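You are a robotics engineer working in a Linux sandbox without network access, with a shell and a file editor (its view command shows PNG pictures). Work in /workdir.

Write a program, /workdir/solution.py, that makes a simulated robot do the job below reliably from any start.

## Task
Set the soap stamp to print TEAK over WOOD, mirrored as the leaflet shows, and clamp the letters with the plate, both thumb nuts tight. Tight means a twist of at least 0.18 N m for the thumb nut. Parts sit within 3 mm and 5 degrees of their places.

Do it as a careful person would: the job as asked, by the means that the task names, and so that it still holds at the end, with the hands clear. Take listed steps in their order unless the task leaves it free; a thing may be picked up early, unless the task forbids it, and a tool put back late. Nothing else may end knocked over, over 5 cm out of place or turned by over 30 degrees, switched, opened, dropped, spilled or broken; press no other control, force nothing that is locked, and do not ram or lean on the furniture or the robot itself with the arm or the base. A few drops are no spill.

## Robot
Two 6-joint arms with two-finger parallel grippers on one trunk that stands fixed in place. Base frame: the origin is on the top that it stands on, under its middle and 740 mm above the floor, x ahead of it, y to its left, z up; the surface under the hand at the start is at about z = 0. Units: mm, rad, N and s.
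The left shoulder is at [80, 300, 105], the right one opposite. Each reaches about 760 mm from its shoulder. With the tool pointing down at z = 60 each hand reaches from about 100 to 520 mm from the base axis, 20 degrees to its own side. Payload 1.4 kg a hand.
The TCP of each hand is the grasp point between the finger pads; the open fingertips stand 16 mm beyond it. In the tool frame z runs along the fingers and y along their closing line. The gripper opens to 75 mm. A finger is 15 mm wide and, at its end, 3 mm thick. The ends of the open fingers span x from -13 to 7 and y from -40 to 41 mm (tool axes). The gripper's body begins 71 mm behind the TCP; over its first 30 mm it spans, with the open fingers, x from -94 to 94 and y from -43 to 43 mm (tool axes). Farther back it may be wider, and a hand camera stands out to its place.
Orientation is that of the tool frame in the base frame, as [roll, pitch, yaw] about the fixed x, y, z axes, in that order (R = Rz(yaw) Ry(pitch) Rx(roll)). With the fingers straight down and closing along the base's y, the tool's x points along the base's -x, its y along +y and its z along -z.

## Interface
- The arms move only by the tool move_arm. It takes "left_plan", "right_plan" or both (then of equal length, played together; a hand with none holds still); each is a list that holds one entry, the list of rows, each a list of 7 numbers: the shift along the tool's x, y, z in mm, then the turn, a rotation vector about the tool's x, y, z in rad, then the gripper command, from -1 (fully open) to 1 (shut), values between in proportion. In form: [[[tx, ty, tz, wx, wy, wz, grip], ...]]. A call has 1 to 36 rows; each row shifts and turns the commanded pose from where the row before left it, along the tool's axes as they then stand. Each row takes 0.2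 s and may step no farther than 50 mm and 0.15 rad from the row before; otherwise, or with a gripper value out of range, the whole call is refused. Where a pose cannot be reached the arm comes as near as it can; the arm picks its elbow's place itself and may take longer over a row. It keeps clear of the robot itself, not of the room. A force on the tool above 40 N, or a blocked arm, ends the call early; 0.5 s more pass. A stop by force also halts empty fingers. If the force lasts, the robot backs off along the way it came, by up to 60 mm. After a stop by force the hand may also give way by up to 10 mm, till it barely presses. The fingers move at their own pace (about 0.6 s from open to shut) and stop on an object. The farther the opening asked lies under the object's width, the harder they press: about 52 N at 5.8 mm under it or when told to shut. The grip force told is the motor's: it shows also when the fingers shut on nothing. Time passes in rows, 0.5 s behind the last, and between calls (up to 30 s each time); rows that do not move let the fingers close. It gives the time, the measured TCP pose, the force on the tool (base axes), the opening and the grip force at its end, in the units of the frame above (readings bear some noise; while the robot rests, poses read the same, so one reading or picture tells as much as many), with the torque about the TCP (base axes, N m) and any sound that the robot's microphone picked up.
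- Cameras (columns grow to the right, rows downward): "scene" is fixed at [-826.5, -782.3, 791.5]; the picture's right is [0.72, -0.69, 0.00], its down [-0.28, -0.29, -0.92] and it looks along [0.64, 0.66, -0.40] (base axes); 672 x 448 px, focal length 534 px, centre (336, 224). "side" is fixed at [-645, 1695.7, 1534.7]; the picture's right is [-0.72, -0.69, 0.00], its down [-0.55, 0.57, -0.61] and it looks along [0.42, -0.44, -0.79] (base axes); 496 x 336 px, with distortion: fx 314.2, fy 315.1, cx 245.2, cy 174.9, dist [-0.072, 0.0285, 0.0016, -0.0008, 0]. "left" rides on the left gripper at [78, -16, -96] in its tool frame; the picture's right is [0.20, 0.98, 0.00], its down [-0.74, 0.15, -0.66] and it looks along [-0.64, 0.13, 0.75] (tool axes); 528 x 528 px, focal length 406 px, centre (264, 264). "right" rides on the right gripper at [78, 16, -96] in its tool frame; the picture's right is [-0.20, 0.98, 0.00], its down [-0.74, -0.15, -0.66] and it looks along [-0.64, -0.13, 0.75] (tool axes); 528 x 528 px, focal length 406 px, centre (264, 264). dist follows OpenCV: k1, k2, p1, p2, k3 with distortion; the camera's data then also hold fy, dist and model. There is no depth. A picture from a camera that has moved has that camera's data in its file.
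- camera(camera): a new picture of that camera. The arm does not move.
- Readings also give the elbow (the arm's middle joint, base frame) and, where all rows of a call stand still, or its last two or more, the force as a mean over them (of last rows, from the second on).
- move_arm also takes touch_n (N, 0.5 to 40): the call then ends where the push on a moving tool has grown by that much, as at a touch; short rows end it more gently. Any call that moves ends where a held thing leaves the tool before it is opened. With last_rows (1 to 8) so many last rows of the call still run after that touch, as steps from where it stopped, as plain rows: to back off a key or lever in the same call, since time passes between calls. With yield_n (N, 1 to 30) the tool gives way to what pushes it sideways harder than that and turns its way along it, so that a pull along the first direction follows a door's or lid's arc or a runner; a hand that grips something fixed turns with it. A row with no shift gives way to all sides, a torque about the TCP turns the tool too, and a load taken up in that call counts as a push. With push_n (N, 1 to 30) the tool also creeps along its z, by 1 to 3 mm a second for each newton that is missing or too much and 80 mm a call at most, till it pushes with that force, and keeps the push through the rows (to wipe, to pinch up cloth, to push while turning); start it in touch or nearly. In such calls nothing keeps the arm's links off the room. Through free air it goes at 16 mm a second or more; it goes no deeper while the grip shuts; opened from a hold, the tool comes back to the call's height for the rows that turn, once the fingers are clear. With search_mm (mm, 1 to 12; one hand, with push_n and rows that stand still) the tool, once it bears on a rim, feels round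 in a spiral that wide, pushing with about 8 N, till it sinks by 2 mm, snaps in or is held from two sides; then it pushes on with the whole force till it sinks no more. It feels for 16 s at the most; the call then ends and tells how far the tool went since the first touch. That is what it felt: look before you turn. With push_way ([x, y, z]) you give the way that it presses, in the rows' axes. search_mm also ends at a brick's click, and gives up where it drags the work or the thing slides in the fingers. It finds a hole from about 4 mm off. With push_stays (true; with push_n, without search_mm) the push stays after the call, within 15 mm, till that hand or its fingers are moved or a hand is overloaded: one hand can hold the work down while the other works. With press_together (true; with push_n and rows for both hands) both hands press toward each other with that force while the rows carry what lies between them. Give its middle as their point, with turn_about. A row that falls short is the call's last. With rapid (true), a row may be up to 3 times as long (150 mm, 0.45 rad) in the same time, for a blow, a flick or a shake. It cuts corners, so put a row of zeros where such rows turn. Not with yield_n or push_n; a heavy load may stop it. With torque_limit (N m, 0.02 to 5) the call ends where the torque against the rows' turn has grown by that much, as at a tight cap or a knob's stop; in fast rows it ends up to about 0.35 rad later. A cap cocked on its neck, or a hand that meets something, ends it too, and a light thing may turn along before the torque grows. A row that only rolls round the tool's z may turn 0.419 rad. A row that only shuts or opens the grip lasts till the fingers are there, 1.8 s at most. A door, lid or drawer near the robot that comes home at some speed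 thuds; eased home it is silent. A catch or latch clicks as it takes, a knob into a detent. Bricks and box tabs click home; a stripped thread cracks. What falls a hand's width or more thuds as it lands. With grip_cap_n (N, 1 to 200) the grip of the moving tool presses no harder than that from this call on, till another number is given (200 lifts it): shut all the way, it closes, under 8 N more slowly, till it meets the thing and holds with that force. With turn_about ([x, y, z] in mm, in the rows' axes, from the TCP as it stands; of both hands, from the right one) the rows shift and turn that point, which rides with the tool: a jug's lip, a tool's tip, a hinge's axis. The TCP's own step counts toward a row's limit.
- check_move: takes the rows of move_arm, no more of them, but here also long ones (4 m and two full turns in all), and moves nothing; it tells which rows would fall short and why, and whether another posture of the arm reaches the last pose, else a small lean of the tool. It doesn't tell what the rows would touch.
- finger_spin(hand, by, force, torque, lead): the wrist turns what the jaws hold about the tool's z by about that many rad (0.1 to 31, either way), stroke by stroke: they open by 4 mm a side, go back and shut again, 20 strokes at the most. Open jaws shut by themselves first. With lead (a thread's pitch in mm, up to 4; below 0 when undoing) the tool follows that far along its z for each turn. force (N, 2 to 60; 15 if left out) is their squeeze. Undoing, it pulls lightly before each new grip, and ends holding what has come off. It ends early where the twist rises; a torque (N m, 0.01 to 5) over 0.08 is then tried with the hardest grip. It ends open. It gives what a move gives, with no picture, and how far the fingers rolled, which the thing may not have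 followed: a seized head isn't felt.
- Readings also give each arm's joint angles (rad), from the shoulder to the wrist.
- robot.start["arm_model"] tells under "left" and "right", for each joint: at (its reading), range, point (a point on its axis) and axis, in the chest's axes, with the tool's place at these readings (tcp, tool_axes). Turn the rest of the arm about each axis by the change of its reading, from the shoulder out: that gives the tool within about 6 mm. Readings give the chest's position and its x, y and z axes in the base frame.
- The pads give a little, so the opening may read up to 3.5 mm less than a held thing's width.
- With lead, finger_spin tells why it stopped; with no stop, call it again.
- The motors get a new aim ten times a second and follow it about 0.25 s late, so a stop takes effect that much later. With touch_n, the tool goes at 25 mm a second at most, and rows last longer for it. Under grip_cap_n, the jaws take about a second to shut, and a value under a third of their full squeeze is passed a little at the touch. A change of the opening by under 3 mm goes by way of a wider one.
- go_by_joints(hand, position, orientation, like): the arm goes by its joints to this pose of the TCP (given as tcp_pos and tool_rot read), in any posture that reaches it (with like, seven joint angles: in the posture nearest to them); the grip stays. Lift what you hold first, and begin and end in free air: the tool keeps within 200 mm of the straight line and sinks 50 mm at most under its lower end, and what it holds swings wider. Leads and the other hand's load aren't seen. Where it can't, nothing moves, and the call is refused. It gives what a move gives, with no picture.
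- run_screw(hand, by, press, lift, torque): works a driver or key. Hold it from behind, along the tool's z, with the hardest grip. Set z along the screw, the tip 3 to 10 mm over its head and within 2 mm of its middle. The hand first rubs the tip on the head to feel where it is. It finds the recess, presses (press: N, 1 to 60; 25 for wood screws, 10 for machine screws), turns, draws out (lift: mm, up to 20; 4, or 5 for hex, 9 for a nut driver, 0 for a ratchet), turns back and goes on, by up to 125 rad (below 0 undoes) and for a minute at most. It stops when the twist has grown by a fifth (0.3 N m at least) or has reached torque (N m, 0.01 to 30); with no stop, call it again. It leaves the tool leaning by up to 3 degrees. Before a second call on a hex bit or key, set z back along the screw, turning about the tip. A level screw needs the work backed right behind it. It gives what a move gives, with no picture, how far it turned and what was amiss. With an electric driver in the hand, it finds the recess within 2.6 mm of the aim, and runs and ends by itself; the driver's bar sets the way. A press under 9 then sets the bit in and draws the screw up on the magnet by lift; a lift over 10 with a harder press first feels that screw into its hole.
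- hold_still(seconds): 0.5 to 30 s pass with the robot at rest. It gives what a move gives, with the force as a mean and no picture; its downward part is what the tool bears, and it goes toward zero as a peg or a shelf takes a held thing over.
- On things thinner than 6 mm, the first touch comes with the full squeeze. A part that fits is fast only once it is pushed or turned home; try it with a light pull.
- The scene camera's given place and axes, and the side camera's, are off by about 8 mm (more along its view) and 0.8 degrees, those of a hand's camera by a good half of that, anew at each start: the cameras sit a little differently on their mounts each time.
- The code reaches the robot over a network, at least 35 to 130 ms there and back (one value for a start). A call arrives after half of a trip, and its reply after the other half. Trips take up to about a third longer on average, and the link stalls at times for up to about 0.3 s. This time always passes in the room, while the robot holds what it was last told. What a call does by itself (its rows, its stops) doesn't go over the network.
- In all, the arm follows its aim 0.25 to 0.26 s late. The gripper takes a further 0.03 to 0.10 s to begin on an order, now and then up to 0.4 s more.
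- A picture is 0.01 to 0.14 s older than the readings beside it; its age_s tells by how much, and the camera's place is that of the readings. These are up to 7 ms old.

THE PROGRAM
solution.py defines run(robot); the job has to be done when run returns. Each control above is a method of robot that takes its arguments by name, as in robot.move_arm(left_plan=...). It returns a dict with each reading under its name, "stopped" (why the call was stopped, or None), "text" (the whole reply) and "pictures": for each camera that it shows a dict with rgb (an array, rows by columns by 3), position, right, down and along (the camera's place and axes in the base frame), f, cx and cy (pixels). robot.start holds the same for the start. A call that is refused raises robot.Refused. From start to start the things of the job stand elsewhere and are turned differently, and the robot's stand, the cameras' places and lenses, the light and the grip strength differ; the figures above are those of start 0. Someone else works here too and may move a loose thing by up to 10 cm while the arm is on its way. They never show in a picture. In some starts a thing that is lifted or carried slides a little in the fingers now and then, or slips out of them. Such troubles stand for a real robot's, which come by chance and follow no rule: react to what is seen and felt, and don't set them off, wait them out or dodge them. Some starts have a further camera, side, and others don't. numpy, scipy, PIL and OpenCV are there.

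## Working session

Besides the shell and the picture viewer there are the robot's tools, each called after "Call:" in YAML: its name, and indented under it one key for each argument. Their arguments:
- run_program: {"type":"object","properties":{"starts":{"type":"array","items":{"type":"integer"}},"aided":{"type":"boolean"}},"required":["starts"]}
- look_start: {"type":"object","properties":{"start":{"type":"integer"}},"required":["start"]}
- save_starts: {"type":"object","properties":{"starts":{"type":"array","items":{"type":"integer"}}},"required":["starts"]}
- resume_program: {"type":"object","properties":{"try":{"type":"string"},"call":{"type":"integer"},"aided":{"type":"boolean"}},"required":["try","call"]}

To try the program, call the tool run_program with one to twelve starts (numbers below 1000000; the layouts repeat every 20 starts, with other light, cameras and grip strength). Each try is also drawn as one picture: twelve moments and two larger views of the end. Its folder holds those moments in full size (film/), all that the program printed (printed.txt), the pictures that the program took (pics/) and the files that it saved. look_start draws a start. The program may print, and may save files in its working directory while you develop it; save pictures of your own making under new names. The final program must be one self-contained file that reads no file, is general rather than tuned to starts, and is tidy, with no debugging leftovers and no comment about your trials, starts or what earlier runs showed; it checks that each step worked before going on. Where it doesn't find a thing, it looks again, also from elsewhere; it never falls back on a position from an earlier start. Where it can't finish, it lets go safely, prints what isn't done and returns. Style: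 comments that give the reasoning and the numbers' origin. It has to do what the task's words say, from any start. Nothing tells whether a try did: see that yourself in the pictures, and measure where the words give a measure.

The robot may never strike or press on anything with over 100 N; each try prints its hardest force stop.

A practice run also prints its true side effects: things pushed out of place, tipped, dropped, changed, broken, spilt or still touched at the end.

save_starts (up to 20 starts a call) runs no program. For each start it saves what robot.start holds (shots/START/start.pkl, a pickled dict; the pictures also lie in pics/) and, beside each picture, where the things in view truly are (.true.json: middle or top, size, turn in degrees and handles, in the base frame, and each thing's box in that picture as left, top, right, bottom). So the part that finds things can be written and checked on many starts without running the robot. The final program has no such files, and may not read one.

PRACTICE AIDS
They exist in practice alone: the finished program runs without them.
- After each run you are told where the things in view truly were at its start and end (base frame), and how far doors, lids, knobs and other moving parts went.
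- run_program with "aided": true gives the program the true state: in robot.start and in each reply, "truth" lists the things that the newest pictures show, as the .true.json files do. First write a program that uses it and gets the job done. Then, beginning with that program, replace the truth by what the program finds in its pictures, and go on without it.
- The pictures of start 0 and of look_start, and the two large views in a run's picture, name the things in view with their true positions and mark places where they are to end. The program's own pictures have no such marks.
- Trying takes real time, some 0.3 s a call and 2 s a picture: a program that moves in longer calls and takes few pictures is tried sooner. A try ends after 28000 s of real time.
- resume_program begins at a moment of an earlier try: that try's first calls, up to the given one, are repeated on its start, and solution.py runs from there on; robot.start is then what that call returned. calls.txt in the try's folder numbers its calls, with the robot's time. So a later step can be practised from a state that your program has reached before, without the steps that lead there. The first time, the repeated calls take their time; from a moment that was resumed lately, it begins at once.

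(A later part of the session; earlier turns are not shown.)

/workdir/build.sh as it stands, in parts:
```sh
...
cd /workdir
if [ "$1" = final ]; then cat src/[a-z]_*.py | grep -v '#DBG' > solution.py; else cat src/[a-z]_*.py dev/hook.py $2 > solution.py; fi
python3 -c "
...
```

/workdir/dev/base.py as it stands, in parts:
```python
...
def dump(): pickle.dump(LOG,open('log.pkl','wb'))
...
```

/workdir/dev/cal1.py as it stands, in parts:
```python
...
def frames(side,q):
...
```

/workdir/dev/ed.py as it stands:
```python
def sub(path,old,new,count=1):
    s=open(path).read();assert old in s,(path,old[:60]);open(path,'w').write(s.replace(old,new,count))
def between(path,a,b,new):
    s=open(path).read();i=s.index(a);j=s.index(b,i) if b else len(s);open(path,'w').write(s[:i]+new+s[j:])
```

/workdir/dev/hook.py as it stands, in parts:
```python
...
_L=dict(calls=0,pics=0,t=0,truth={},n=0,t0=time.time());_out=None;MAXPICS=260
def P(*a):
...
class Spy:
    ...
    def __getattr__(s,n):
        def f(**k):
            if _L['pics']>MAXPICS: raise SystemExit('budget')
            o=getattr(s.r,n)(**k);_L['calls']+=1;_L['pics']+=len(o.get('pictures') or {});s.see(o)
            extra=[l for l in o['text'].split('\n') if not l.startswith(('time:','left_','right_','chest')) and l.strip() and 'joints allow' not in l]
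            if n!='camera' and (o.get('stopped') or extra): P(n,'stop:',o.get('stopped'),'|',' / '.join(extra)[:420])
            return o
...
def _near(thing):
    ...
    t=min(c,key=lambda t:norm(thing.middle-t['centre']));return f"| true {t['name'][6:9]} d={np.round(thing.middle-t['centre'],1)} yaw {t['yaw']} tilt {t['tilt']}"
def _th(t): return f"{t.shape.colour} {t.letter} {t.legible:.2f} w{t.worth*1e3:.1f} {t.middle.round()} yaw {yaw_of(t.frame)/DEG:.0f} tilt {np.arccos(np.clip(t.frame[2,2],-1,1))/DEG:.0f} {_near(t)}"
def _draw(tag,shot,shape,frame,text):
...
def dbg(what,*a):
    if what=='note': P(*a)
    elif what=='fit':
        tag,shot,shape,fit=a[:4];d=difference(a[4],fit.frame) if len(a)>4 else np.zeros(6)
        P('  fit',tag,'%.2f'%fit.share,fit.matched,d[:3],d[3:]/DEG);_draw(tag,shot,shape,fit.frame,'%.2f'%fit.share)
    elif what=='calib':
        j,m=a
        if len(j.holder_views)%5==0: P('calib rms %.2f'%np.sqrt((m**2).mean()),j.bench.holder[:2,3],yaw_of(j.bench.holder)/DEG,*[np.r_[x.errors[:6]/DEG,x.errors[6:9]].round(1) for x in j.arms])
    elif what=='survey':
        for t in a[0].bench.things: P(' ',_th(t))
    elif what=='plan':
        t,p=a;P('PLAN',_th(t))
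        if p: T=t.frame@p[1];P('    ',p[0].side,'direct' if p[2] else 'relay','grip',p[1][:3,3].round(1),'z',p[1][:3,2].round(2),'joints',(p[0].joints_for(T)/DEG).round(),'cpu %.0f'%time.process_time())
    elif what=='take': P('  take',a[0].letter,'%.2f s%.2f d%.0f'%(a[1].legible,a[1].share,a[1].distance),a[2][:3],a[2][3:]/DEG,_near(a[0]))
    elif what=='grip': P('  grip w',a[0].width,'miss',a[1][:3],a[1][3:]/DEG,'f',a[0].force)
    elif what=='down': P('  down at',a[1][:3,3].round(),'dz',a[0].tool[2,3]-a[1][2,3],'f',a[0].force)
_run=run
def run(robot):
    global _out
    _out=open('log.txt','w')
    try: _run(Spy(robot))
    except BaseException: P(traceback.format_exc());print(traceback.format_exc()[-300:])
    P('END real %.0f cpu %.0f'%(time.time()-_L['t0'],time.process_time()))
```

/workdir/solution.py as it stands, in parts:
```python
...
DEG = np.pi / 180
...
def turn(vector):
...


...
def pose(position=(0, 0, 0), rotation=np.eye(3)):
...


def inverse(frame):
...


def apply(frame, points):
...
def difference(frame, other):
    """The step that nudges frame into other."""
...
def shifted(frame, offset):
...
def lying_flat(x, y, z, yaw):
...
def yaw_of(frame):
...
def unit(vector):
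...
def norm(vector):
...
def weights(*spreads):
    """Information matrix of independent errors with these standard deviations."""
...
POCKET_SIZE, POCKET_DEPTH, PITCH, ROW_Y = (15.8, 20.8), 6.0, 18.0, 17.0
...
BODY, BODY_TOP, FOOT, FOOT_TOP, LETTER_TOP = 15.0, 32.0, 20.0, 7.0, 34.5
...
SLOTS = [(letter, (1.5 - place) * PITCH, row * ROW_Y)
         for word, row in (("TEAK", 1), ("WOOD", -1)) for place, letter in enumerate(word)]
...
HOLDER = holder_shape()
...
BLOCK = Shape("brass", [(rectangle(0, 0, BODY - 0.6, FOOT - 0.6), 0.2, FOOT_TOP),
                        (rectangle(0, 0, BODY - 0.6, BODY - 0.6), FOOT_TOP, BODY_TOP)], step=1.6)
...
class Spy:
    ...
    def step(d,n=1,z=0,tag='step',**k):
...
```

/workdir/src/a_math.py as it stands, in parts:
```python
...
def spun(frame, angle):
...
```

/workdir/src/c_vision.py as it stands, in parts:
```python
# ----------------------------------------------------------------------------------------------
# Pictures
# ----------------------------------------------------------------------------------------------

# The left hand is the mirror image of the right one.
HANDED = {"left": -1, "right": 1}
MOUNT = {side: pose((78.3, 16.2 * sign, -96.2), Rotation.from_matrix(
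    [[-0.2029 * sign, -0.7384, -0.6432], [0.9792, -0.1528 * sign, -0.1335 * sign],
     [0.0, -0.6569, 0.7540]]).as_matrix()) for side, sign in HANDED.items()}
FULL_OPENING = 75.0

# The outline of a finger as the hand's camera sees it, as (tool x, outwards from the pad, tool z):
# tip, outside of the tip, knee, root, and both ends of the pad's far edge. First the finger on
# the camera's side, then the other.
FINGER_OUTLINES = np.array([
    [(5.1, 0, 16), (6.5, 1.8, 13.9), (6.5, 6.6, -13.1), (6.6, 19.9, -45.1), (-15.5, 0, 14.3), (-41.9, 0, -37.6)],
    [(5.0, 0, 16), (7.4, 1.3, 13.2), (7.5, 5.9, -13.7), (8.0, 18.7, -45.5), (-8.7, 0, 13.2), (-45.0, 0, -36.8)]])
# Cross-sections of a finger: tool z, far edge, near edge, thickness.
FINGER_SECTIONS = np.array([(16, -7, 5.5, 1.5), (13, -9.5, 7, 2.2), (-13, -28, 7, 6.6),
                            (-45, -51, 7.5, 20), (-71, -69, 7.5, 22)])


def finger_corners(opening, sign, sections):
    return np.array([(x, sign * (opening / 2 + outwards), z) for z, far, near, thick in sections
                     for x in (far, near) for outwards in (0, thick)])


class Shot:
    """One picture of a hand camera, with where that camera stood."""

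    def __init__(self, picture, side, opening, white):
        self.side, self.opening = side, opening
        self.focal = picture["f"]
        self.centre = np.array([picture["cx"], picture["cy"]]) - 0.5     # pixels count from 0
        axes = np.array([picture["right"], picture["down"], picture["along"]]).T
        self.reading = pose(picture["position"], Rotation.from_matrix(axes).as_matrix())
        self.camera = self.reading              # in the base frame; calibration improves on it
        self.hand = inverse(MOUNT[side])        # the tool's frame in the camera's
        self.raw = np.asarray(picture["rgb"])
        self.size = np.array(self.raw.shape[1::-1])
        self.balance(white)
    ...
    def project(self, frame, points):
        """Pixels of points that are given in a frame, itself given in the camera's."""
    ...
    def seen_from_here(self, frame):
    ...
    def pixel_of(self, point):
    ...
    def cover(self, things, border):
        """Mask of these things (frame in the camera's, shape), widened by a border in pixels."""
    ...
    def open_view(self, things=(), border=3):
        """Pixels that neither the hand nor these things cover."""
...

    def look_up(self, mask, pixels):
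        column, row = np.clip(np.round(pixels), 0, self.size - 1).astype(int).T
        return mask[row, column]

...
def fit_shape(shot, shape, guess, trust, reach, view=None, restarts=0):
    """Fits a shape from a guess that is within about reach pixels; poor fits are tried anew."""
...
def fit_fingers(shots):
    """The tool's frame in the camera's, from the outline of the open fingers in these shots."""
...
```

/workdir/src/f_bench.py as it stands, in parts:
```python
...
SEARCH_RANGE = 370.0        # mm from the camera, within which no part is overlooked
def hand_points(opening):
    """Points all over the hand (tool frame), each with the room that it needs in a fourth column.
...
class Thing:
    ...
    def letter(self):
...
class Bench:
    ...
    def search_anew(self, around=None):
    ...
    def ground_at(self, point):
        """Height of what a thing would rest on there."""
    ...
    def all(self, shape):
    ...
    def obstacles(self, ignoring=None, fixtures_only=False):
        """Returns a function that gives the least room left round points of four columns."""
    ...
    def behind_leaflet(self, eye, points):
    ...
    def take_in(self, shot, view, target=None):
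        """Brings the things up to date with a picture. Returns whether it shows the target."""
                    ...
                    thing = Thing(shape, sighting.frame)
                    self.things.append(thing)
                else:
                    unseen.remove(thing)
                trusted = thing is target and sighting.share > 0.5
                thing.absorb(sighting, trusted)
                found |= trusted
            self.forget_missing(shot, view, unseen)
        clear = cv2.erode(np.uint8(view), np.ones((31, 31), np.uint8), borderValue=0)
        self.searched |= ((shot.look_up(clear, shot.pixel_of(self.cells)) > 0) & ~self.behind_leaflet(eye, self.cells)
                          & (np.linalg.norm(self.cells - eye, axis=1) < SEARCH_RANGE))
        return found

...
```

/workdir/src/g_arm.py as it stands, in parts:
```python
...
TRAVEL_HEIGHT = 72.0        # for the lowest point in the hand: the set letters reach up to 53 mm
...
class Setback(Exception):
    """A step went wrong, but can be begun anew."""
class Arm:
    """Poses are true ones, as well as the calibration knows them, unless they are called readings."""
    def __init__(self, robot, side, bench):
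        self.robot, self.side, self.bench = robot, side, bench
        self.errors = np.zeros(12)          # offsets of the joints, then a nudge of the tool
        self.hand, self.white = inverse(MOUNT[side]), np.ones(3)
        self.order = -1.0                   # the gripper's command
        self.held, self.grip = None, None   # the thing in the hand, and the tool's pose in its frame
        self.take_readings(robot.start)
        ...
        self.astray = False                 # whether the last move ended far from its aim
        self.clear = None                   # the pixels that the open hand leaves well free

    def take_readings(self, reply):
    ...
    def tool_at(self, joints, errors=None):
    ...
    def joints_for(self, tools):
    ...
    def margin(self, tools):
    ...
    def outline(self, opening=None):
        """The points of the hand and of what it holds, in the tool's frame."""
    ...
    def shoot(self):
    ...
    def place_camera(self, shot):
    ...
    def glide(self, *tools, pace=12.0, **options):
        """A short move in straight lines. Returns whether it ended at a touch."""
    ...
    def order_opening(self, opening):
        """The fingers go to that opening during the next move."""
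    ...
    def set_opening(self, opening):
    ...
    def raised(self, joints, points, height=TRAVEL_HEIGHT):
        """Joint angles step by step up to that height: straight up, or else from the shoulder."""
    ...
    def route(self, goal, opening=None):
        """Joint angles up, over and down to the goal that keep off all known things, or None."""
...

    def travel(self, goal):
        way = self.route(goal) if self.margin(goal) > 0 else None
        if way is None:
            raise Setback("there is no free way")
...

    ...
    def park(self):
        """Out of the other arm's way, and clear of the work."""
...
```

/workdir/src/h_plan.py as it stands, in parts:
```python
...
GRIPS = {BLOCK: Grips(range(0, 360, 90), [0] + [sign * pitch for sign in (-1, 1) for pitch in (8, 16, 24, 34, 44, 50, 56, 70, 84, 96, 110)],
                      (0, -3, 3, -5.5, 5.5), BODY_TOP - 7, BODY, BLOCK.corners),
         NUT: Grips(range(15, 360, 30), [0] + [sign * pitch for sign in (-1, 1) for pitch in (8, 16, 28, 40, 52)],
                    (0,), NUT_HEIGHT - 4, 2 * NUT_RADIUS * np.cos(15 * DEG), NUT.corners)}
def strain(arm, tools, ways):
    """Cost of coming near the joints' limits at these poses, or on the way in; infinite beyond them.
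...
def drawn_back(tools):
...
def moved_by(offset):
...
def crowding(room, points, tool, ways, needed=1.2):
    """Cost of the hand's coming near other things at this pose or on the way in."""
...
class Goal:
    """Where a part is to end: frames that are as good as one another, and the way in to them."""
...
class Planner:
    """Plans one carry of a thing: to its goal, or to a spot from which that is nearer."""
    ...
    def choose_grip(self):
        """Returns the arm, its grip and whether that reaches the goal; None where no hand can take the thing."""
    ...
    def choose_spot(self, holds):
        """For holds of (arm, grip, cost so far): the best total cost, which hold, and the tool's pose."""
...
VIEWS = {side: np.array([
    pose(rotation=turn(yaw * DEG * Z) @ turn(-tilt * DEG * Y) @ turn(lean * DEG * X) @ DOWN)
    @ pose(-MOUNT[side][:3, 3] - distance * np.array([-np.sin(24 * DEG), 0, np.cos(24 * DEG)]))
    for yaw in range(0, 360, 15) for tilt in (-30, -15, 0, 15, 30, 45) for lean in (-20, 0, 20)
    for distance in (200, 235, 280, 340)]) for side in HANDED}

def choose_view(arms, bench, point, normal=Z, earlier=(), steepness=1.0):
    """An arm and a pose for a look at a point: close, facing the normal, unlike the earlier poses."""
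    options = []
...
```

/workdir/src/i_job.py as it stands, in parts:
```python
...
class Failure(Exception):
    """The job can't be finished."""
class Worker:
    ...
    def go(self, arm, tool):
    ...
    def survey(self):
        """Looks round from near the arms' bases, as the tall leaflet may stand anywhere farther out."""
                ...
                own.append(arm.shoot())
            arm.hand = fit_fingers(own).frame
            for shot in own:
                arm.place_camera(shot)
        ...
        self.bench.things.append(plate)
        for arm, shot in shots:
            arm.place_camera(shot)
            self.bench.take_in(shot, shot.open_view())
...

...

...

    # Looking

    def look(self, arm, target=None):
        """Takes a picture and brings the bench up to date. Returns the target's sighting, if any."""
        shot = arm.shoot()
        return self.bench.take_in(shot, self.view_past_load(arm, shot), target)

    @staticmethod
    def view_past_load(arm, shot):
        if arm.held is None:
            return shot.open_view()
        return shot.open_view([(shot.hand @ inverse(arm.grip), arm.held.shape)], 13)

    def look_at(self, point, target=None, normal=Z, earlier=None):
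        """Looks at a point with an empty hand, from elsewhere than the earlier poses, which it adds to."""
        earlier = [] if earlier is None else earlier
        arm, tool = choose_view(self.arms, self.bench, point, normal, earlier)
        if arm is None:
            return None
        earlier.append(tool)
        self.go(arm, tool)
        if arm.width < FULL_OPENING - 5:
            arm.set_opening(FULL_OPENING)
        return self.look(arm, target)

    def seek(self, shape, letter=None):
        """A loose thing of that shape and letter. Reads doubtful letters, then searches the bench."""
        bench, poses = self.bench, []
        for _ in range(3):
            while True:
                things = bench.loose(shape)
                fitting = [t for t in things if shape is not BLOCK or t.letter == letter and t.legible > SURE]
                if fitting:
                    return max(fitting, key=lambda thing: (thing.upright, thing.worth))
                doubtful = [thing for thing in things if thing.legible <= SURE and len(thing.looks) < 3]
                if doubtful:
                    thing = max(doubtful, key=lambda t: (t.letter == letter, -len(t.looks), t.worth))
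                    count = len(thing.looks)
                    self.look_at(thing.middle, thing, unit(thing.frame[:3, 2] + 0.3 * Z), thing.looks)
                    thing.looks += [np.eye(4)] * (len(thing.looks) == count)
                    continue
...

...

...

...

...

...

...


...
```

```bash
cd /workdir && python3 - <<'E'
exec(open('dev/ed.py').read())
p='src/h_plan.py'
between(p,'def choose_view',None,'''def choose_view(arms, bench, point, normal=Z, earlier=(), steepness=1.0, searching=False):
    """An arm and a pose for a look at a point: close, facing the normal, unlike the earlier poses.

    In a search it is rather the pose that shows most of what has not been searched.
    """
    options = []
    for arm in arms:
        tools = pose(point) @ VIEWS[arm.side]
        cameras = tools @ inverse(arm.hand)
        rays = cameras[:, :3, 3] - point
        costs = (strain(arm, tools, []) + 4 * steepness * (1 - unit(rays) @ normal)
                 + 0.25 * np.nan_to_num(np.abs(arm.joints_for(tools) - arm.joints).max(1))
                 + np.where(tools[:, 2, 3] > TRAVEL_HEIGHT + 18, 0, np.inf))
        costs += -3 * newly_seen(arm, bench, cameras) if searching else np.linalg.norm(rays, axis=1) / 100
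        for other in earlier:
            costs += 3 * np.exp(2.5 * (np.einsum("nij,ij->n", tools[:, :3, :3], other[:3, :3]) - 3))
        options += [(costs[i], arm, tools[i]) for i in np.argsort(costs)[:150] if np.isfinite(costs[i])]
    room, points = bench.obstacles(), hand_points(FULL_OPENING)
    for _, arm, tool in sorted(options, key=lambda option: option[0]):
        if (room(np.c_[apply(tool, points[:, :3]), points[:, 3]]) > 18
                and not bench.behind_leaflet((tool @ inverse(arm.hand))[:3, 3], point)[0]):
            return arm, tool
    return None, None


def newly_seen(arm, bench, cameras):
    """For each pose of the camera, how many unsearched cells it shows, as a share of the most."""
    seen = np.einsum("nci,nij->ncj", bench.cells[~bench.searched] - cameras[:, None, :3, 3], cameras[:, :3, :3])
    shot = arm.open_shot
    pixels = shot.project(np.eye(4), seen.reshape(-1, 3))
    shown = shot.look_up(shot.well_inside(shot.open_view()), pixels).reshape(seen.shape[:2])
    counts = (shown & (np.linalg.norm(seen, axis=2) < SEARCH_RANGE)).sum(1)
    return counts / max(counts.max(), 1)
''')
sub('src/g_arm.py',"        self.clear = None                   # the pixels that the open hand leaves well free\n","        self.open_shot = None               # any picture with the fingers open\n")
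sub('src/c_vision.py',"    def look_up(",'''    @staticmethod
    def well_inside(view):
        return cv2.erode(np.uint8(view), np.ones((31, 31), np.uint8), borderValue=0) > 0

    def look_up(''')
sub('src/f_bench.py','''        clear = cv2.erode(np.uint8(view), np.ones((31, 31), np.uint8), borderValue=0)
        self.searched |= ((shot.look_up(clear, shot.pixel_of(self.cells)) > 0) & ~self.behind_leaflet(eye, self.cells)
''','''        self.searched |= (shot.look_up(shot.well_inside(view), shot.pixel_of(self.cells))
                          & ~self.behind_leaflet(eye, self.cells)
''')
p='src/i_job.py'
sub(p,"            arm.hand = fit_fingers(own).frame\n","            arm.hand, arm.open_shot = fit_fingers(own).frame, own[0]\n")
sub(p,"        for arm, shot in shots:\n            arm.place_camera(shot)","        self.bench.search_anew()\n        for arm, shot in shots:\n            arm.place_camera(shot)")
between(p,'    # Looking',None,'''    # Looking

    def look(self, arm, target=None):
        """Takes a picture and brings the bench up to date. Returns whether it shows the target."""
        shot = arm.shoot()
        return self.bench.take_in(shot, self.view_past_load(arm, shot), target)

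    @staticmethod
    def view_past_load(arm, shot):
        if arm.held is None:
            return shot.open_view()
        return shot.open_view([(shot.hand @ inverse(arm.grip), arm.held.shape)], 13)

    def face(self, point, earlier, **wishes):
        """Brings an open hand's camera before a point, and returns that arm, if any gets there.

        The pose is unlike the earlier ones, and is added to them.
        """
        for _ in range(3):
            arm, tool = choose_view(self.arms, self.bench, point, earlier=earlier[-4:], **wishes)
            if arm is None:
                break
            earlier.append(tool)
            try:
                self.go(arm, tool)
            except Setback:
                continue
            if arm.width < FULL_OPENING - 5:
                arm.set_opening(FULL_OPENING)
            return arm
        earlier.append(np.eye(4))
        return None

    def look_at(self, thing):
        arm = self.face(thing.middle, thing.looks, normal=unit(thing.frame[:3, 2] + 0.3 * Z))
        return arm is not None and self.look(arm, thing)

    def search_further(self):
        """Looks at the nearest part of the bench that has not been searched. Returns whether there is any."""
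        bench = self.bench
        cells = np.flatnonzero(~bench.searched)
        if len(cells):
            point = bench.cells[cells[np.linalg.norm(bench.cells[cells] - bench.last_loss, axis=1).argmin()]]
            arm = self.face(point, [], steepness=0.3, searching=True)
            if arm is not None:
                self.look(arm)
            # A part is at least as large as a cell, and the next search covers what this one skips.
            bench.searched |= np.linalg.norm(bench.cells - point, axis=1) < (35 if arm else 70)
        return len(cells) > 0

    def seek(self, shape, letter=None):
        """A loose thing of that shape and letter. Reads doubtful letters, then searches the bench."""
        for _ in range(2):
            while True:
                things = self.bench.loose(shape)
                fitting = [thing for thing in things if thing.known and thing.letter == letter]
                if fitting:
                    return max(fitting, key=lambda thing: (-len(thing.bad_grips), thing.upright, thing.worth))
                doubtful = [thing for thing in things if not thing.known]
                unread = [thing for thing in doubtful if len(thing.looks) < 3]
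                # A block that lies with its letter turned away is stood up to be read.
                lying = [thing for thing in doubtful if not thing.upright and thing.worth > 0.002]
                if unread:
                    self.look_at(max(unread, key=lambda t: (t.letter == letter, -len(t.looks), t.worth)))
                elif lying:
                    return lying[0]
                elif not self.search_further():
                    break
            self.bench.search_anew()
        raise Failure(f"no {letter or 'thumb nut'} is to be found")

    # Taking and setting down

    def take(self, thing, arm, grip, letter=None):
        """Closes in on a thing, looking anew at each stage since it may be moved meanwhile, and lifts it."""
        opening = GRIPS[thing.shape].opening
        planned = thing.frame
        self.go(arm, arm.tool_at(arm.raised(arm.joints_for(drawn_back(planned @ grip)), hand_points(opening), 85)[-1]))
        for stage in range(4):
            if not self.look(arm, thing):
                thing.worth = 0.0
                if thing in self.bench.things:
                    thing.bad_grips.append((arm.side, planned @ grip))
                    if not self.look_at(thing) and len(thing.bad_grips) > 2 and thing in self.bench.things:
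                        self.bench.things.remove(thing)
                raise Setback("it is not where it was")
            change = difference(planned, thing.frame)
            dbg("take", thing, change)  #DBG
            if norm(change[:3]) > 25 or norm(change[3:]) > 0.3 or thing.known and thing.letter != letter:
                raise Setback("it lies otherwise than it seemed to")
            ready = drawn_back(thing.frame @ grip)
            if stage and norm(difference(arm.tool, ready)[:3]) < 5:
                break
            arm.order_opening(opening)
            arm.travel(ready, opening)
        goal = thing.frame @ grip
        if not np.isfinite(crowding(self.bench.obstacles(thing), hand_points(opening), goal, [], 0)):
            raise Setback("there is no room for the fingers")
        arm.glide(goal @ pose(-12 * Z), goal, pace=5, touch_n=8)
        miss = difference(arm.tool, goal)
        if norm(miss[:3]) < 4:
            arm.set_opening(0)
        dbg("grip", arm, miss)  #DBG
        # The pads give: the opening may read up to 3.5 mm less than the width.
        if not -4.5 < arm.width - GRIPS[thing.shape].width < 2:
            thing.bad_grips.append((arm.side, goal))
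            self.let_go(arm, opening + 4)
            raise Setback("the fingers did not close on it")
        arm.held, arm.grip = thing, inverse(thing.frame) @ arm.tool
        self.bench.things.remove(thing)
        lifted = shifted(arm.tool, 12 * Z)
        arm.glide(lifted if arm.margin(lifted) > 0.01 else drawn_back(arm.tool))
        self.check_hold(arm, arm.shoot())

    def check_hold(self, arm, shot):
        """Measures how the thing lies in the fingers, since it may slide there or slip out."""
        shape = arm.held.shape
        guess = shot.hand @ inverse(arm.grip)
        view = shot.cover([(shot.seen_from_here(thing.frame), shape) for thing in self.bench.all(shape)], 7) == 0
        # The pads fix it along their closing line and against turning about any other line.
        to_tool = np.kron(np.eye(2), arm.grip[:3, :3].T)
        for loose, reach in ((1, 8), (5, 35)):
            trust = to_tool.T @ weights(1.5 * loose, 1.0, 1.0 * loose, 0.02, 0.03 * loose, 0.02) @ to_tool
            fit = fit_shape(shot, shape, guess, trust, reach, view, restarts=3 * loose)
            dbg("fit", "hold", shot, shape, fit, guess)  #DBG
            if fit.share > 0.4 and not arm.dropped:
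                arm.grip = inverse(fit.frame) @ shot.hand
                return
        raise Setback("the thing is not seen in the fingers")

    def let_go(self, arm, opening):
        """Opens the fingers where they are and draws them back."""
        if arm.held is not None:
            arm.held.frame, arm.held.worth = arm.load, 0.002
            self.bench.things.append(arm.held)
            arm.held = None
        arm.set_opening(opening)
        back = drawn_back(arm.tool)
        arm.glide(back if arm.margin(back) > 0 else shifted(arm.tool, 10 * Z))

    def set_down(self, arm, goal):
        """Sets what the hand holds on a free spot, chosen with the next grip in mind."""
        thing = arm.held
        for _ in range(4):
            planner = Planner(self.arms, self.bench, thing, goal)
            choice = planner.choose_spot([(arm, arm.grip, 0.0)])
            if choice is None:
                break
            tool = choice[2]
            self.go(arm, shifted(tool, 15 * Z))
            shot = arm.shoot()
            grip = arm.grip
            self.check_hold(arm, shot)
            self.bench.take_in(shot, self.view_past_load(arm, shot))
            free = crowding(self.bench.obstacles(), arm.outline(planner.grips.opening), shifted(tool, 8 * Z), [], 0)
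            if norm(difference(grip, arm.grip)[3:]) < 0.1 and np.isfinite(free):
                arm.glide(shifted(tool, 8 * Z), shifted(tool, -12 * Z), pace=2.5, touch_n=4)
                dbg("down", arm, tool)  #DBG
                self.let_go(arm, planner.grips.opening + 4)
                if thing.frame[2, 2] > 0.9:     # from an edge of its sole it drops upright
                    thing.frame = lying_flat(*thing.frame[:2, 3], self.bench.ground_at(thing.middle), yaw_of(thing.frame))
                thing.looks, thing.bad_grips = [], []
                return
        raise Failure("there is no free spot to set a part down")

    def fetch(self, shape, goal, letter=None):
        """Returns an arm that holds such a thing in a grip that can bring it to the goal."""
        for _ in range(5):
            thing = self.seek(shape, letter)
            plan = Planner(self.arms, self.bench, thing, goal).choose_grip()
            dbg("plan", thing, plan)  #DBG
            if plan is None:
                self.look_at(thing)
                raise Setback("no hand can take it")
            arm, grip, direct = plan
            self.take(thing, arm, grip, letter)
            if direct and thing.known:
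                return arm
            self.set_down(arm, goal)
        raise Setback("it does not come to lie well in the hand")

    def persist(self, step, goal, *arguments):
        """Tries a step till it works. After a setback the hands are emptied, so that it can begin anew."""
        for _ in range(8):
            try:
                for arm in self.arms:
                    self.empty(arm, goal)
                return step(goal, *arguments)
            except Setback as setback:
                trouble = setback
                dbg("note", "SETBACK", setback)  #DBG
        raise Failure(trouble)

    def empty(self, arm, goal):
        if arm.dropped:
            arm.held = None
            self.bench.search_anew(arm.tool[:3, 3])
        if arm.held is not None:
            self.set_down(arm, goal)
''')
sub('src/g_arm.py','''    def travel(self, goal):
        way = self.route(goal) if''','''    def travel(self, goal, opening=None):
        way = self.route(goal, opening) if''')
open('src/j_steps.py','w').write('''

# ----------------------------------------------------------------------------------------------
# The steps of the leaflet
# ----------------------------------------------------------------------------------------------

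class Pocket:
    """A letter's place in the holder. All its frames are given in the holder's frame.

    The arms come to rest up to 1.5 mm off, but a pocket leaves 0.4 mm on each side of a foot. So
    a block goes in leaning: its lowest corner is put well inside the pocket, and slid into the
    pocket's corner. It leans away from the letters that are set, and by no more than lets the
    foot go all the way down.
    """

    LEAN, INSIDE = 6 * DEG, 2.2

    def __init__(self, letter, x, y):
        self.letter, self.seat = letter, pose((x, y, -POCKET_DEPTH))
        self.outwards = np.array([-1, np.sign(y), 0])
        self.corner = np.array([x, y, 0]) + self.outwards * np.r_[POCKET_SIZE, 0] / 2
        self.foot_corner = self.outwards * (BODY, FOOT, 0) / 2
        self.halves = [0, np.pi] if letter == "O" else [0]

    def leaning(self, inside, height, lean=LEAN):
        """A block's frame with its lowest corner so far inside the pocket's corner, at that height."""
        return (pose(self.corner - inside * self.outwards + height * Z, turn(lean * np.cross(Z, self.outwards)))
                @ pose(-self.foot_corner))


class Job(Worker):

    def see_holder(self, arm, shot, guess=None):
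        """The holder's frame as this picture has it, with the arm's present error in it."""
        covering = [(shot.seen_from_here(thing.frame), thing.shape) for thing in self.bench.things]
        covering += [(shot.hand @ inverse(arm.grip), arm.held.shape)] if arm.held else []
        guess = shot.seen_from_here(self.bench.holder if guess is None else guess)
        fit = fit_shape(shot, HOLDER, guess, weights(2, 2, 2, 0.012, 0.012, 0.012), 14, shot.open_view(covering), restarts=6)
        dbg("fit", "holder", shot, HOLDER, fit, guess)  #DBG
        if fit.share < 0.6 or fit.matched < 30:
            raise Setback("the holder is not made out")
        return shot.camera @ fit.frame

    def letter_goal(self, pocket):
        holder = self.bench.holder
        # The block comes down beside its pocket, on the side where no letter stands yet.
        ways = [moved_by(holder[:3, :3] @ (pocket.outwards * -pocket.INSIDE + 4 * Z)), moved_by(15 * Z - 5 * holder[:3, 0])]
        return Goal([spun(holder @ pocket.leaning(0, -5), half) for half in pocket.halves], ways, BODY + 7, 26 * DEG)

    def set_letter(self, goal, pocket):
        arm = self.fetch(BLOCK, goal, pocket.letter)
        choice = arm.margin(np.array(goal.frames) @ arm.grip).argmax()
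        self.go(arm, goal.ways[-1](goal.frames[choice] @ arm.grip))
        shot = arm.shoot()
        self.check_hold(arm, shot)
        holder = self.see_holder(arm, shot)

        def tool(*place):
            return spun(holder @ pocket.leaning(*place), pocket.halves[choice]) @ arm.grip

        def corner():
            return apply(inverse(holder) @ spun(arm.load, pocket.halves[choice]), pocket.foot_corner)

        def tell(what):  #DBG
            dbg("note", "   ", what, (corner() - pocket.corner) * (-pocket.outwards + Z), "f", holder[:3, :3].T @ arm.force)  #DBG

        for _ in range(5):
            arm.glide(tool(pocket.INSIDE, 5), pace=5)
            tell("over")  #DBG
            arm.glide(tool(pocket.INSIDE, -11), pace=2, touch_n=3)
            tell("touch")  #DBG
            touch = corner()[2]
            arm.glide(tool(pocket.INSIDE, touch - 1.5), tool(-3, touch - 3), pace=1.5, pressing=True)
            tell("slid")  #DBG
            arm.glide(tool(-1, touch - 7, pocket.LEAN / 2), pace=1.5, pressing=True)
            tell("down")  #DBG
            sunk = touch - corner()[2]
            shot = arm.shoot()
            holder = self.see_holder(arm, shot, holder)
            self.check_hold(arm, shot)
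            tell("seen")  #DBG
            if sunk > 3 or corner()[2] < -5:
                break
            arm.glide(shifted(arm.tool, 6 * Z), pressing=True)
        else:
            raise Setback("it does not go into its pocket")
        thing = arm.held
        self.let_go(arm, goal.opening)
        thing.frame, thing.in_place = self.bench.holder @ pocket.seat, True


def run(robot):
    job = Job(robot)
    job.survey()
    for slot in SLOTS:
        pocket = Pocket(*slot)
        job.persist(job.set_letter, job.letter_goal(pocket), pocket)
    for arm in job.arms:
        arm.park()
''')
p='dev/hook.py'
sub(p,'def _th(t): return f"{t.shape.colour} {t.letter} {t.legible:.2f}','def _th(t): return f"{t.shape.colour} {t.letter} {t.lead:.2f}')
between(p,"    elif what=='take'","    elif what=='grip'","""    elif what=='take': P('  take',a[0].letter,'%.2f w%.1f'%(a[0].lead,a[0].worth*1e3),a[1][:3],a[1][3:]/DEG,_near(a[0]))
    elif what=='lag':
        arm,lag,r=a;_LAG.append((_L['calls'],arm.side,arm.aim.copy(),lag,bool(r['stopped']),arm.held is not None,arm.force.copy()))
        if norm(lag[:3])>6: P('  LAG',arm.side,arm.aim[:3,:3]@lag[:3],lag[3:]/DEG,arm.force)
""")
sub(p,"_run=run\n","""_run=run;_LAG=[];_META=[]
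_shoot=Arm.shoot
def _sh(s):
    o=_shoot(s);_META.append(dict(call=_L['calls'],pic=_L['pics'],side=s.side,opening=o.opening,camera=o.camera,hand=s.hand,white=s.white,holder=s.bench.holder,grip=s.grip if s.held else None,held=s.held and s.held.shape.colour,
        things=[(t.shape.colour,t.frame,t.letter,t.in_place) for t in s.bench.things],truth=list(_L['truth'].values())));return o
Arm.shoot=_sh
""")
sub(p,"    P('END real","    pickle.dump((_LAG,_META),open('meta.pkl','wb'))\n    P('END real")
sub(p,"if n!='camera' and (o.get('stopped') or extra): P(n,'stop:',o.get('stopped'),'|',' / '.join(extra)[:420])","extra=[l for l in extra if 'changed by as much' not in l];st=o.get('stopped');st=None if st and 'changed by as much' in st else st\n            if n!='camera' and (st or extra): P(n,'stop:',st,'|',' / '.join(extra)[:420])")
E
./build.sh dev; python3 -m pyflakes solution.py 2>&1 | head
```

```text
built 0.6 s
python3.13: No module named pyflakes
```

Call:
run_program:
  starts: [1,4,5,6,7]
  aided: true

```text
start 1: the program ran to its end; ended at 556 s after 313 calls; force stops 0; side effects: none; picture: runs/009_start1/film.png
truly, at the start (base frame, mm): letter t block middle [356.0, -193.0, 26.0], turned 103.0 degrees; letter e block middle [295.0, 322.0, 26.0], turned -4.0 degrees; letter a block middle [263.0, -164.0, 26.0], turned -3.0 degrees; letter k block middle [465.0, 237.0, 26.0], turned 164.0 degrees; letter w block middle [258.0, 265.0, 26.0], turned -19.0 degrees; letter o block middle [611.0, -193.0, 17.0], turned 101.0 degrees; letter o block middle [247.0, 190.0, 26.0], turned -82.0 degrees; letter d block middle [511.0, -143.0, 26.0], turned 102.0 degrees; keeper plate middle [282.0, 70.0, 22.0], turned -90.0 degrees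; thumb nut middle [344.0, 302.0, 17.0], turned -29.0 degrees; thumb nut middle [426.0, -294.0, 17.0], turned 138.0 degrees; letter i block middle [387.0, 345.0, 26.0], turned 90.0 degrees; letter l block middle [452.0, 290.0, 26.0], turned -90.0 degrees; letter n block middle [452.0, -205.0, 26.0], turned -90.0 degrees; type holder middle [397.0, 70.0, 24.0], turned -90.0 degrees; stamp board middle [367.0, 70.0, 10.0], turned -90.0 degrees
truly, at the end (base frame, mm): letter t block middle [409.0, 30.0, 33.0], turned -46.0 degrees; letter e block middle [418.0, 64.0, 42.0], turned -90.0 degrees; letter a block middle [414.0, 79.0, 34.0], turned -90.0 degrees; letter k block middle [414.0, 97.0, 34.0], turned -90.0 degrees; letter w block middle [380.0, 43.0, 34.0], turned -90.0 degrees; letter o block middle [611.0, -193.0, 17.0], turned 101.0 degrees; letter o block middle [380.0, 62.0, 34.0], turned -90.0 degrees; letter d block middle [511.0, -143.0, 26.0], turned 102.0 degrees; keeper plate middle [282.0, 70.0, 22.0], turned -90.0 degrees; thumb nut middle [344.0, 302.0, 17.0], turned -29.0 degrees; thumb nut middle [426.0, -294.0, 17.0], turned 138.0 degrees; letter n block middle [452.0, -205.0, 26.0], turned -90.0 degrees; letter i block middle [387.0, 345.0, 26.0], turned 90.0 degrees; letter l block middle [452.0, 290.0, 26.0], turned -90.0 degrees; leaflet middle [632.0, 70.0, 133.0], turned -90.0 degrees; stamp board middle [367.0, 70.0, 10.0], turned -90.0 degrees
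  ~~~~^^^^^^^^^^^^
  File "solution.py", line 1704, in run
    job.persist(job.set_letter, job.letter_goal(pocket), pocket)
    ~~~~~~~~~~~^^^^^^^^^^^^^^^^^^^^^^^^^^^^^^^^^^^^^^^^^^^^^^^^^
  File "solution.py", line 1600, in persist
    raise Failure(trouble)
<run_path>.Failure: no hand can take it

start 4: the program ran to its end; ended at 672 s after 392 calls; force stops 0; side effects: st o5 is still touched; picture: runs/009_start4/film.png
truly, at the start (base frame, mm): letter t block middle [289.0, -167.0, 26.0], turned 76.0 degrees; letter e block middle [225.0, 29.0, 26.0], turned -62.0 degrees; letter a block middle [363.0, -283.0, 26.0], turned -49.0 degrees; letter k block middle [347.0, 290.0, 26.0], turned -56.0 degrees; letter w block middle [477.0, 425.0, 26.0], turned -52.0 degrees; letter o block middle [459.0, 29.0, 26.0], turned -93.0 degrees; letter o block middle [493.0, -13.0, 26.0], turned 37.0 degrees; letter d block middle [413.0, -227.0, 26.0], turned -170.0 degrees; keeper plate middle [282.0, 70.0, 22.0], turned -90.0 degrees; thumb nut middle [294.0, 287.0, 17.0], turned 36.0 degrees; thumb nut middle [470.0, 162.0, 17.0], turned -9.0 degrees; letter i block middle [387.0, 345.0, 26.0], turned 90.0 degrees; letter l block middle [452.0, 290.0, 26.0], turned -90.0 degrees; letter n block middle [452.0, -205.0, 26.0], turned -90.0 degrees; type holder middle [397.0, 70.0, 24.0], turned -90.0 degrees; stamp board middle [367.0, 70.0, 10.0], turned -90.0 degrees
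truly, at the end (base frame, mm): letter t block middle [414.0, 43.0, 34.0], turned -90.0 degrees; letter e block middle [413.0, 59.0, 42.0], turned -91.0 degrees; letter a block middle [399.0, 79.0, 32.0], turned -90.0 degrees; letter k block middle [414.0, 97.0, 34.0], turned -89.0 degrees; letter w block middle [349.0, 43.0, 25.0], turned -90.0 degrees; letter o block middle [375.0, 70.0, 59.0], turned 90.0 degrees; letter o block middle [493.0, -13.0, 26.0], turned 37.0 degrees; letter d block middle [413.0, -227.0, 26.0], turned -170.0 degrees; keeper plate middle [282.0, 70.0, 22.0], turned -90.0 degrees; thumb nut middle [294.0, 287.0, 17.0], turned 36.0 degrees; type holder middle [397.0, 70.0, 24.0], turned -90.0 degrees; stamp board middle [367.0, 70.0, 10.0], turned -90.0 degrees; letter l block middle [452.0, 290.0, 26.0], turned -90.0 degrees; leaflet middle [632.0, 70.0, 133.0], turned -90.0 degrees; letter n block middle [452.0, -205.0, 26.0], turned -90.0 degrees; letter i block middle [387.0, 345.0, 26.0], turned 90.0 degrees
^^^^^^^^^^^
  File "solution.py", line 1704, in run
    job.persist(job.set_letter, job.letter_goal(pocket), pocket)
    ~~~~~~~~~~~^^^^^^^^^^^^^^^^^^^^^^^^^^^^^^^^^^^^^^^^^^^^^^^^^
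  File "solution.py", line 1600, in persist
    raise Failure(trouble)
<run_path>.Failure: the holder is not made out

start 5: the program ran to its end; ended at 1005 s after 415 calls; force stops 0; side effects: none; picture: runs/009_start5/film.png
truly, at the start (base frame, mm): letter t block middle [252.0, -217.0, 26.0], turned 147.0 degrees; letter e block middle [199.0, 218.0, 26.0], turned -5.0 degrees; letter a block middle [460.0, -260.0, 26.0], turned 25.0 degrees; letter k block middle [448.0, 45.0, 26.0], turned -60.0 degrees; letter w block middle [311.0, 286.0, 26.0], turned 45.0 degrees; letter o block middle [369.0, -251.0, 26.0], turned 122.0 degrees; letter o block middle [175.0, 51.0, 26.0], turned -61.0 degrees; letter d block middle [319.0, -356.0, 26.0], turned 161.0 degrees; keeper plate middle [232.0, -30.0, 22.0], turned -90.0 degrees; thumb nut middle [172.0, -96.0, 17.0], turned 96.0 degrees; thumb nut middle [422.0, -21.0, 17.0], turned 123.0 degrees; letter n block middle [402.0, -305.0, 26.0], turned -90.0 degrees; letter i block middle [337.0, 245.0, 26.0], turned 90.0 degrees; letter l block middle [402.0, 190.0, 26.0], turned -90.0 degrees; type holder middle [347.0, -30.0, 24.0], turned -90.0 degrees; stamp board middle [317.0, -30.0, 10.0], turned -90.0 degrees
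truly, at the end (base frame, mm): letter t block middle [364.0, -57.0, 34.0], turned -90.0 degrees; letter e block middle [365.0, -41.0, 42.0], turned -90.0 degrees; letter a block middle [267.0, 86.0, 17.0], turned 15.0 degrees; letter k block middle [448.0, 45.0, 26.0], turned -60.0 degrees; letter w block middle [311.0, 286.0, 26.0], turned 45.0 degrees; letter o block middle [369.0, -251.0, 26.0], turned 122.0 degrees; letter o block middle [175.0, 51.0, 26.0], turned -60.0 degrees; letter d block middle [319.0, -356.0, 26.0], turned 161.0 degrees; keeper plate middle [232.0, -31.0, 22.0], turned -90.0 degrees; thumb nut middle [172.0, -96.0, 17.0], turned 96.0 degrees; thumb nut middle [422.0, -21.0, 17.0], turned 123.0 degrees; letter i block middle [337.0, 245.0, 26.0], turned 90.0 degrees; letter l block middle [402.0, 190.0, 26.0], turned -90.0 degrees; letter n block middle [402.0, -305.0, 26.0], turned -90.0 degrees; stamp board middle [317.0, -30.0, 10.0], turned -90.0 degrees; type holder middle [347.0, -30.0, 24.0], turned -90.0 degrees
~~~^^^^^^^^^^^^
  File "solution.py", line 1704, in run
    job.persist(job.set_letter, job.letter_goal(pocket), pocket)
    ~~~~~~~~~~~^^^^^^^^^^^^^^^^^^^^^^^^^^^^^^^^^^^^^^^^^^^^^^^^^
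  File "solution.py", line 1600, in persist
    raise Failure(trouble)
<run_path>.Failure: it is not where it was

start 6: the program ran to its end; ended at 945 s after 541 calls; force stops 0; side effects: st d7 is still touched; picture: runs/009_start6/film.png
truly, at the start (base frame, mm): letter t block middle [474.0, -37.0, 26.0], turned -168.0 degrees; letter e block middle [248.0, 202.0, 26.0], turned 8.0 degrees; letter a block middle [460.0, 133.0, 26.0], turned 12.0 degrees; letter k block middle [226.0, 141.0, 26.0], turned 20.0 degrees; letter w block middle [156.0, -80.0, 17.0], turned 175.0 degrees; letter o block middle [495.0, -301.0, 26.0], turned 160.0 degrees; letter o block middle [273.0, 93.0, 26.0], turned 49.0 degrees; letter d block middle [477.0, -133.0, 26.0], turned 126.0 degrees; keeper plate middle [282.0, -30.0, 22.0], turned -90.0 degrees; thumb nut middle [504.0, 319.0, 17.0], turned 63.0 degrees; thumb nut middle [285.0, -178.0, 17.0], turned -41.0 degrees; letter n block middle [452.0, -305.0, 26.0], turned -90.0 degrees; letter i block middle [387.0, 245.0, 26.0], turned 90.0 degrees; letter l block middle [452.0, 190.0, 26.0], turned -90.0 degrees; type holder middle [397.0, -30.0, 24.0], turned -90.0 degrees; stamp board middle [367.0, -30.0, 10.0], turned -90.0 degrees
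truly, at the end (base frame, mm): letter t block middle [409.0, -68.0, 35.0], turned -90.0 degrees; letter e block middle [415.0, -39.0, 34.0], turned -90.0 degrees; letter a block middle [415.0, -21.0, 34.0], turned -91.0 degrees; letter k block middle [388.0, -3.0, 31.0], turned -88.0 degrees; letter w block middle [388.0, -57.0, 36.0], turned -88.0 degrees; letter o block middle [381.0, -21.0, 34.0], turned -91.0 degrees; letter o block middle [381.0, -40.0, 42.0], turned -91.0 degrees; letter d block middle [377.0, 4.0, 55.0], turned -89.0 degrees; keeper plate middle [281.0, -30.0, 22.0], turned -89.0 degrees; thumb nut middle [286.0, -178.0, 17.0], turned -41.0 degrees; type holder middle [398.0, -30.0, 24.0], turned -90.0 degrees; stamp board middle [368.0, -30.0, 10.0], turned -90.0 degrees; letter l block middle [453.0, 190.0, 26.0], turned -90.0 degrees; letter n block middle [453.0, -305.0, 26.0], turned -90.0 degrees; letter i block middle [388.0, 245.0, 26.0], turned 90.0 degrees; leaflet middle [631.0, -38.0, 133.0], turned -90.0 degrees
^^^^^^^^^^^
  File "solution.py", line 1704, in run
    job.persist(job.set_letter, job.letter_goal(pocket), pocket)
    ~~~~~~~~~~~^^^^^^^^^^^^^^^^^^^^^^^^^^^^^^^^^^^^^^^^^^^^^^^^^
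  File "solution.py", line 1600, in persist
    raise Failure(trouble)
<run_path>.Failure: the holder is not made out

start 7: the program ran to its end; ended at 764 s after 440 calls; force stops 0; side effects: none; picture: runs/009_start7/film.png
truly, at the start (base frame, mm): letter t block middle [373.0, -207.0, 26.0], turned 142.0 degrees; letter e block middle [439.0, 183.0, 26.0], turned 99.0 degrees; letter a block middle [414.0, -137.0, 26.0], turned -109.0 degrees; letter k block middle [448.0, -10.0, 26.0], turned -155.0 degrees; letter w block middle [294.0, 282.0, 26.0], turned 153.0 degrees; letter o block middle [273.0, -261.0, 26.0], turned -71.0 degrees; letter o block middle [286.0, 134.0, 26.0], turned -162.0 degrees; letter d block middle [363.0, -348.0, 26.0], turned 5.0 degrees; keeper plate middle [232.0, 20.0, 22.0], turned -90.0 degrees; thumb nut middle [216.0, 237.0, 17.0], turned -59.0 degrees; thumb nut middle [312.0, -341.0, 17.0], turned 53.0 degrees; letter n block middle [402.0, -255.0, 26.0], turned -90.0 degrees; letter l block middle [402.0, 240.0, 26.0], turned -90.0 degrees; letter i block middle [337.0, 295.0, 26.0], turned 90.0 degrees; type holder middle [347.0, 20.0, 24.0], turned -90.0 degrees; stamp board middle [317.0, 20.0, 10.0], turned -90.0 degrees
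truly, at the end (base frame, mm): letter t block middle [365.0, -8.0, 34.0], turned -91.0 degrees; letter e block middle [334.0, 11.0, 35.0], turned -91.0 degrees; letter a block middle [365.0, 28.0, 34.0], turned -90.0 degrees; letter k block middle [366.0, 46.0, 34.0], turned -90.0 degrees; letter w block middle [338.0, -20.0, 34.0], turned -90.0 degrees; letter o block middle [328.0, -2.0, 54.0], turned -91.0 degrees; letter o block middle [331.0, 28.0, 34.0], turned -91.0 degrees; letter d block middle [331.0, 46.0, 34.0], turned -90.0 degrees; keeper plate middle [233.0, 20.0, 22.0], turned -90.0 degrees; thumb nut middle [217.0, 237.0, 17.0], turned -59.0 degrees; thumb nut middle [313.0, -341.0, 17.0], turned 53.0 degrees; letter i block middle [338.0, 295.0, 26.0], turned 90.0 degrees; letter n block middle [403.0, -255.0, 26.0], turned -90.0 degrees; letter l block middle [403.0, 240.0, 26.0], turned -90.0 degrees; stamp board middle [318.0, 20.0, 10.0], turned -90.0 degrees; type holder middle [348.0, 19.0, 24.0], turned -90.0 degrees
```

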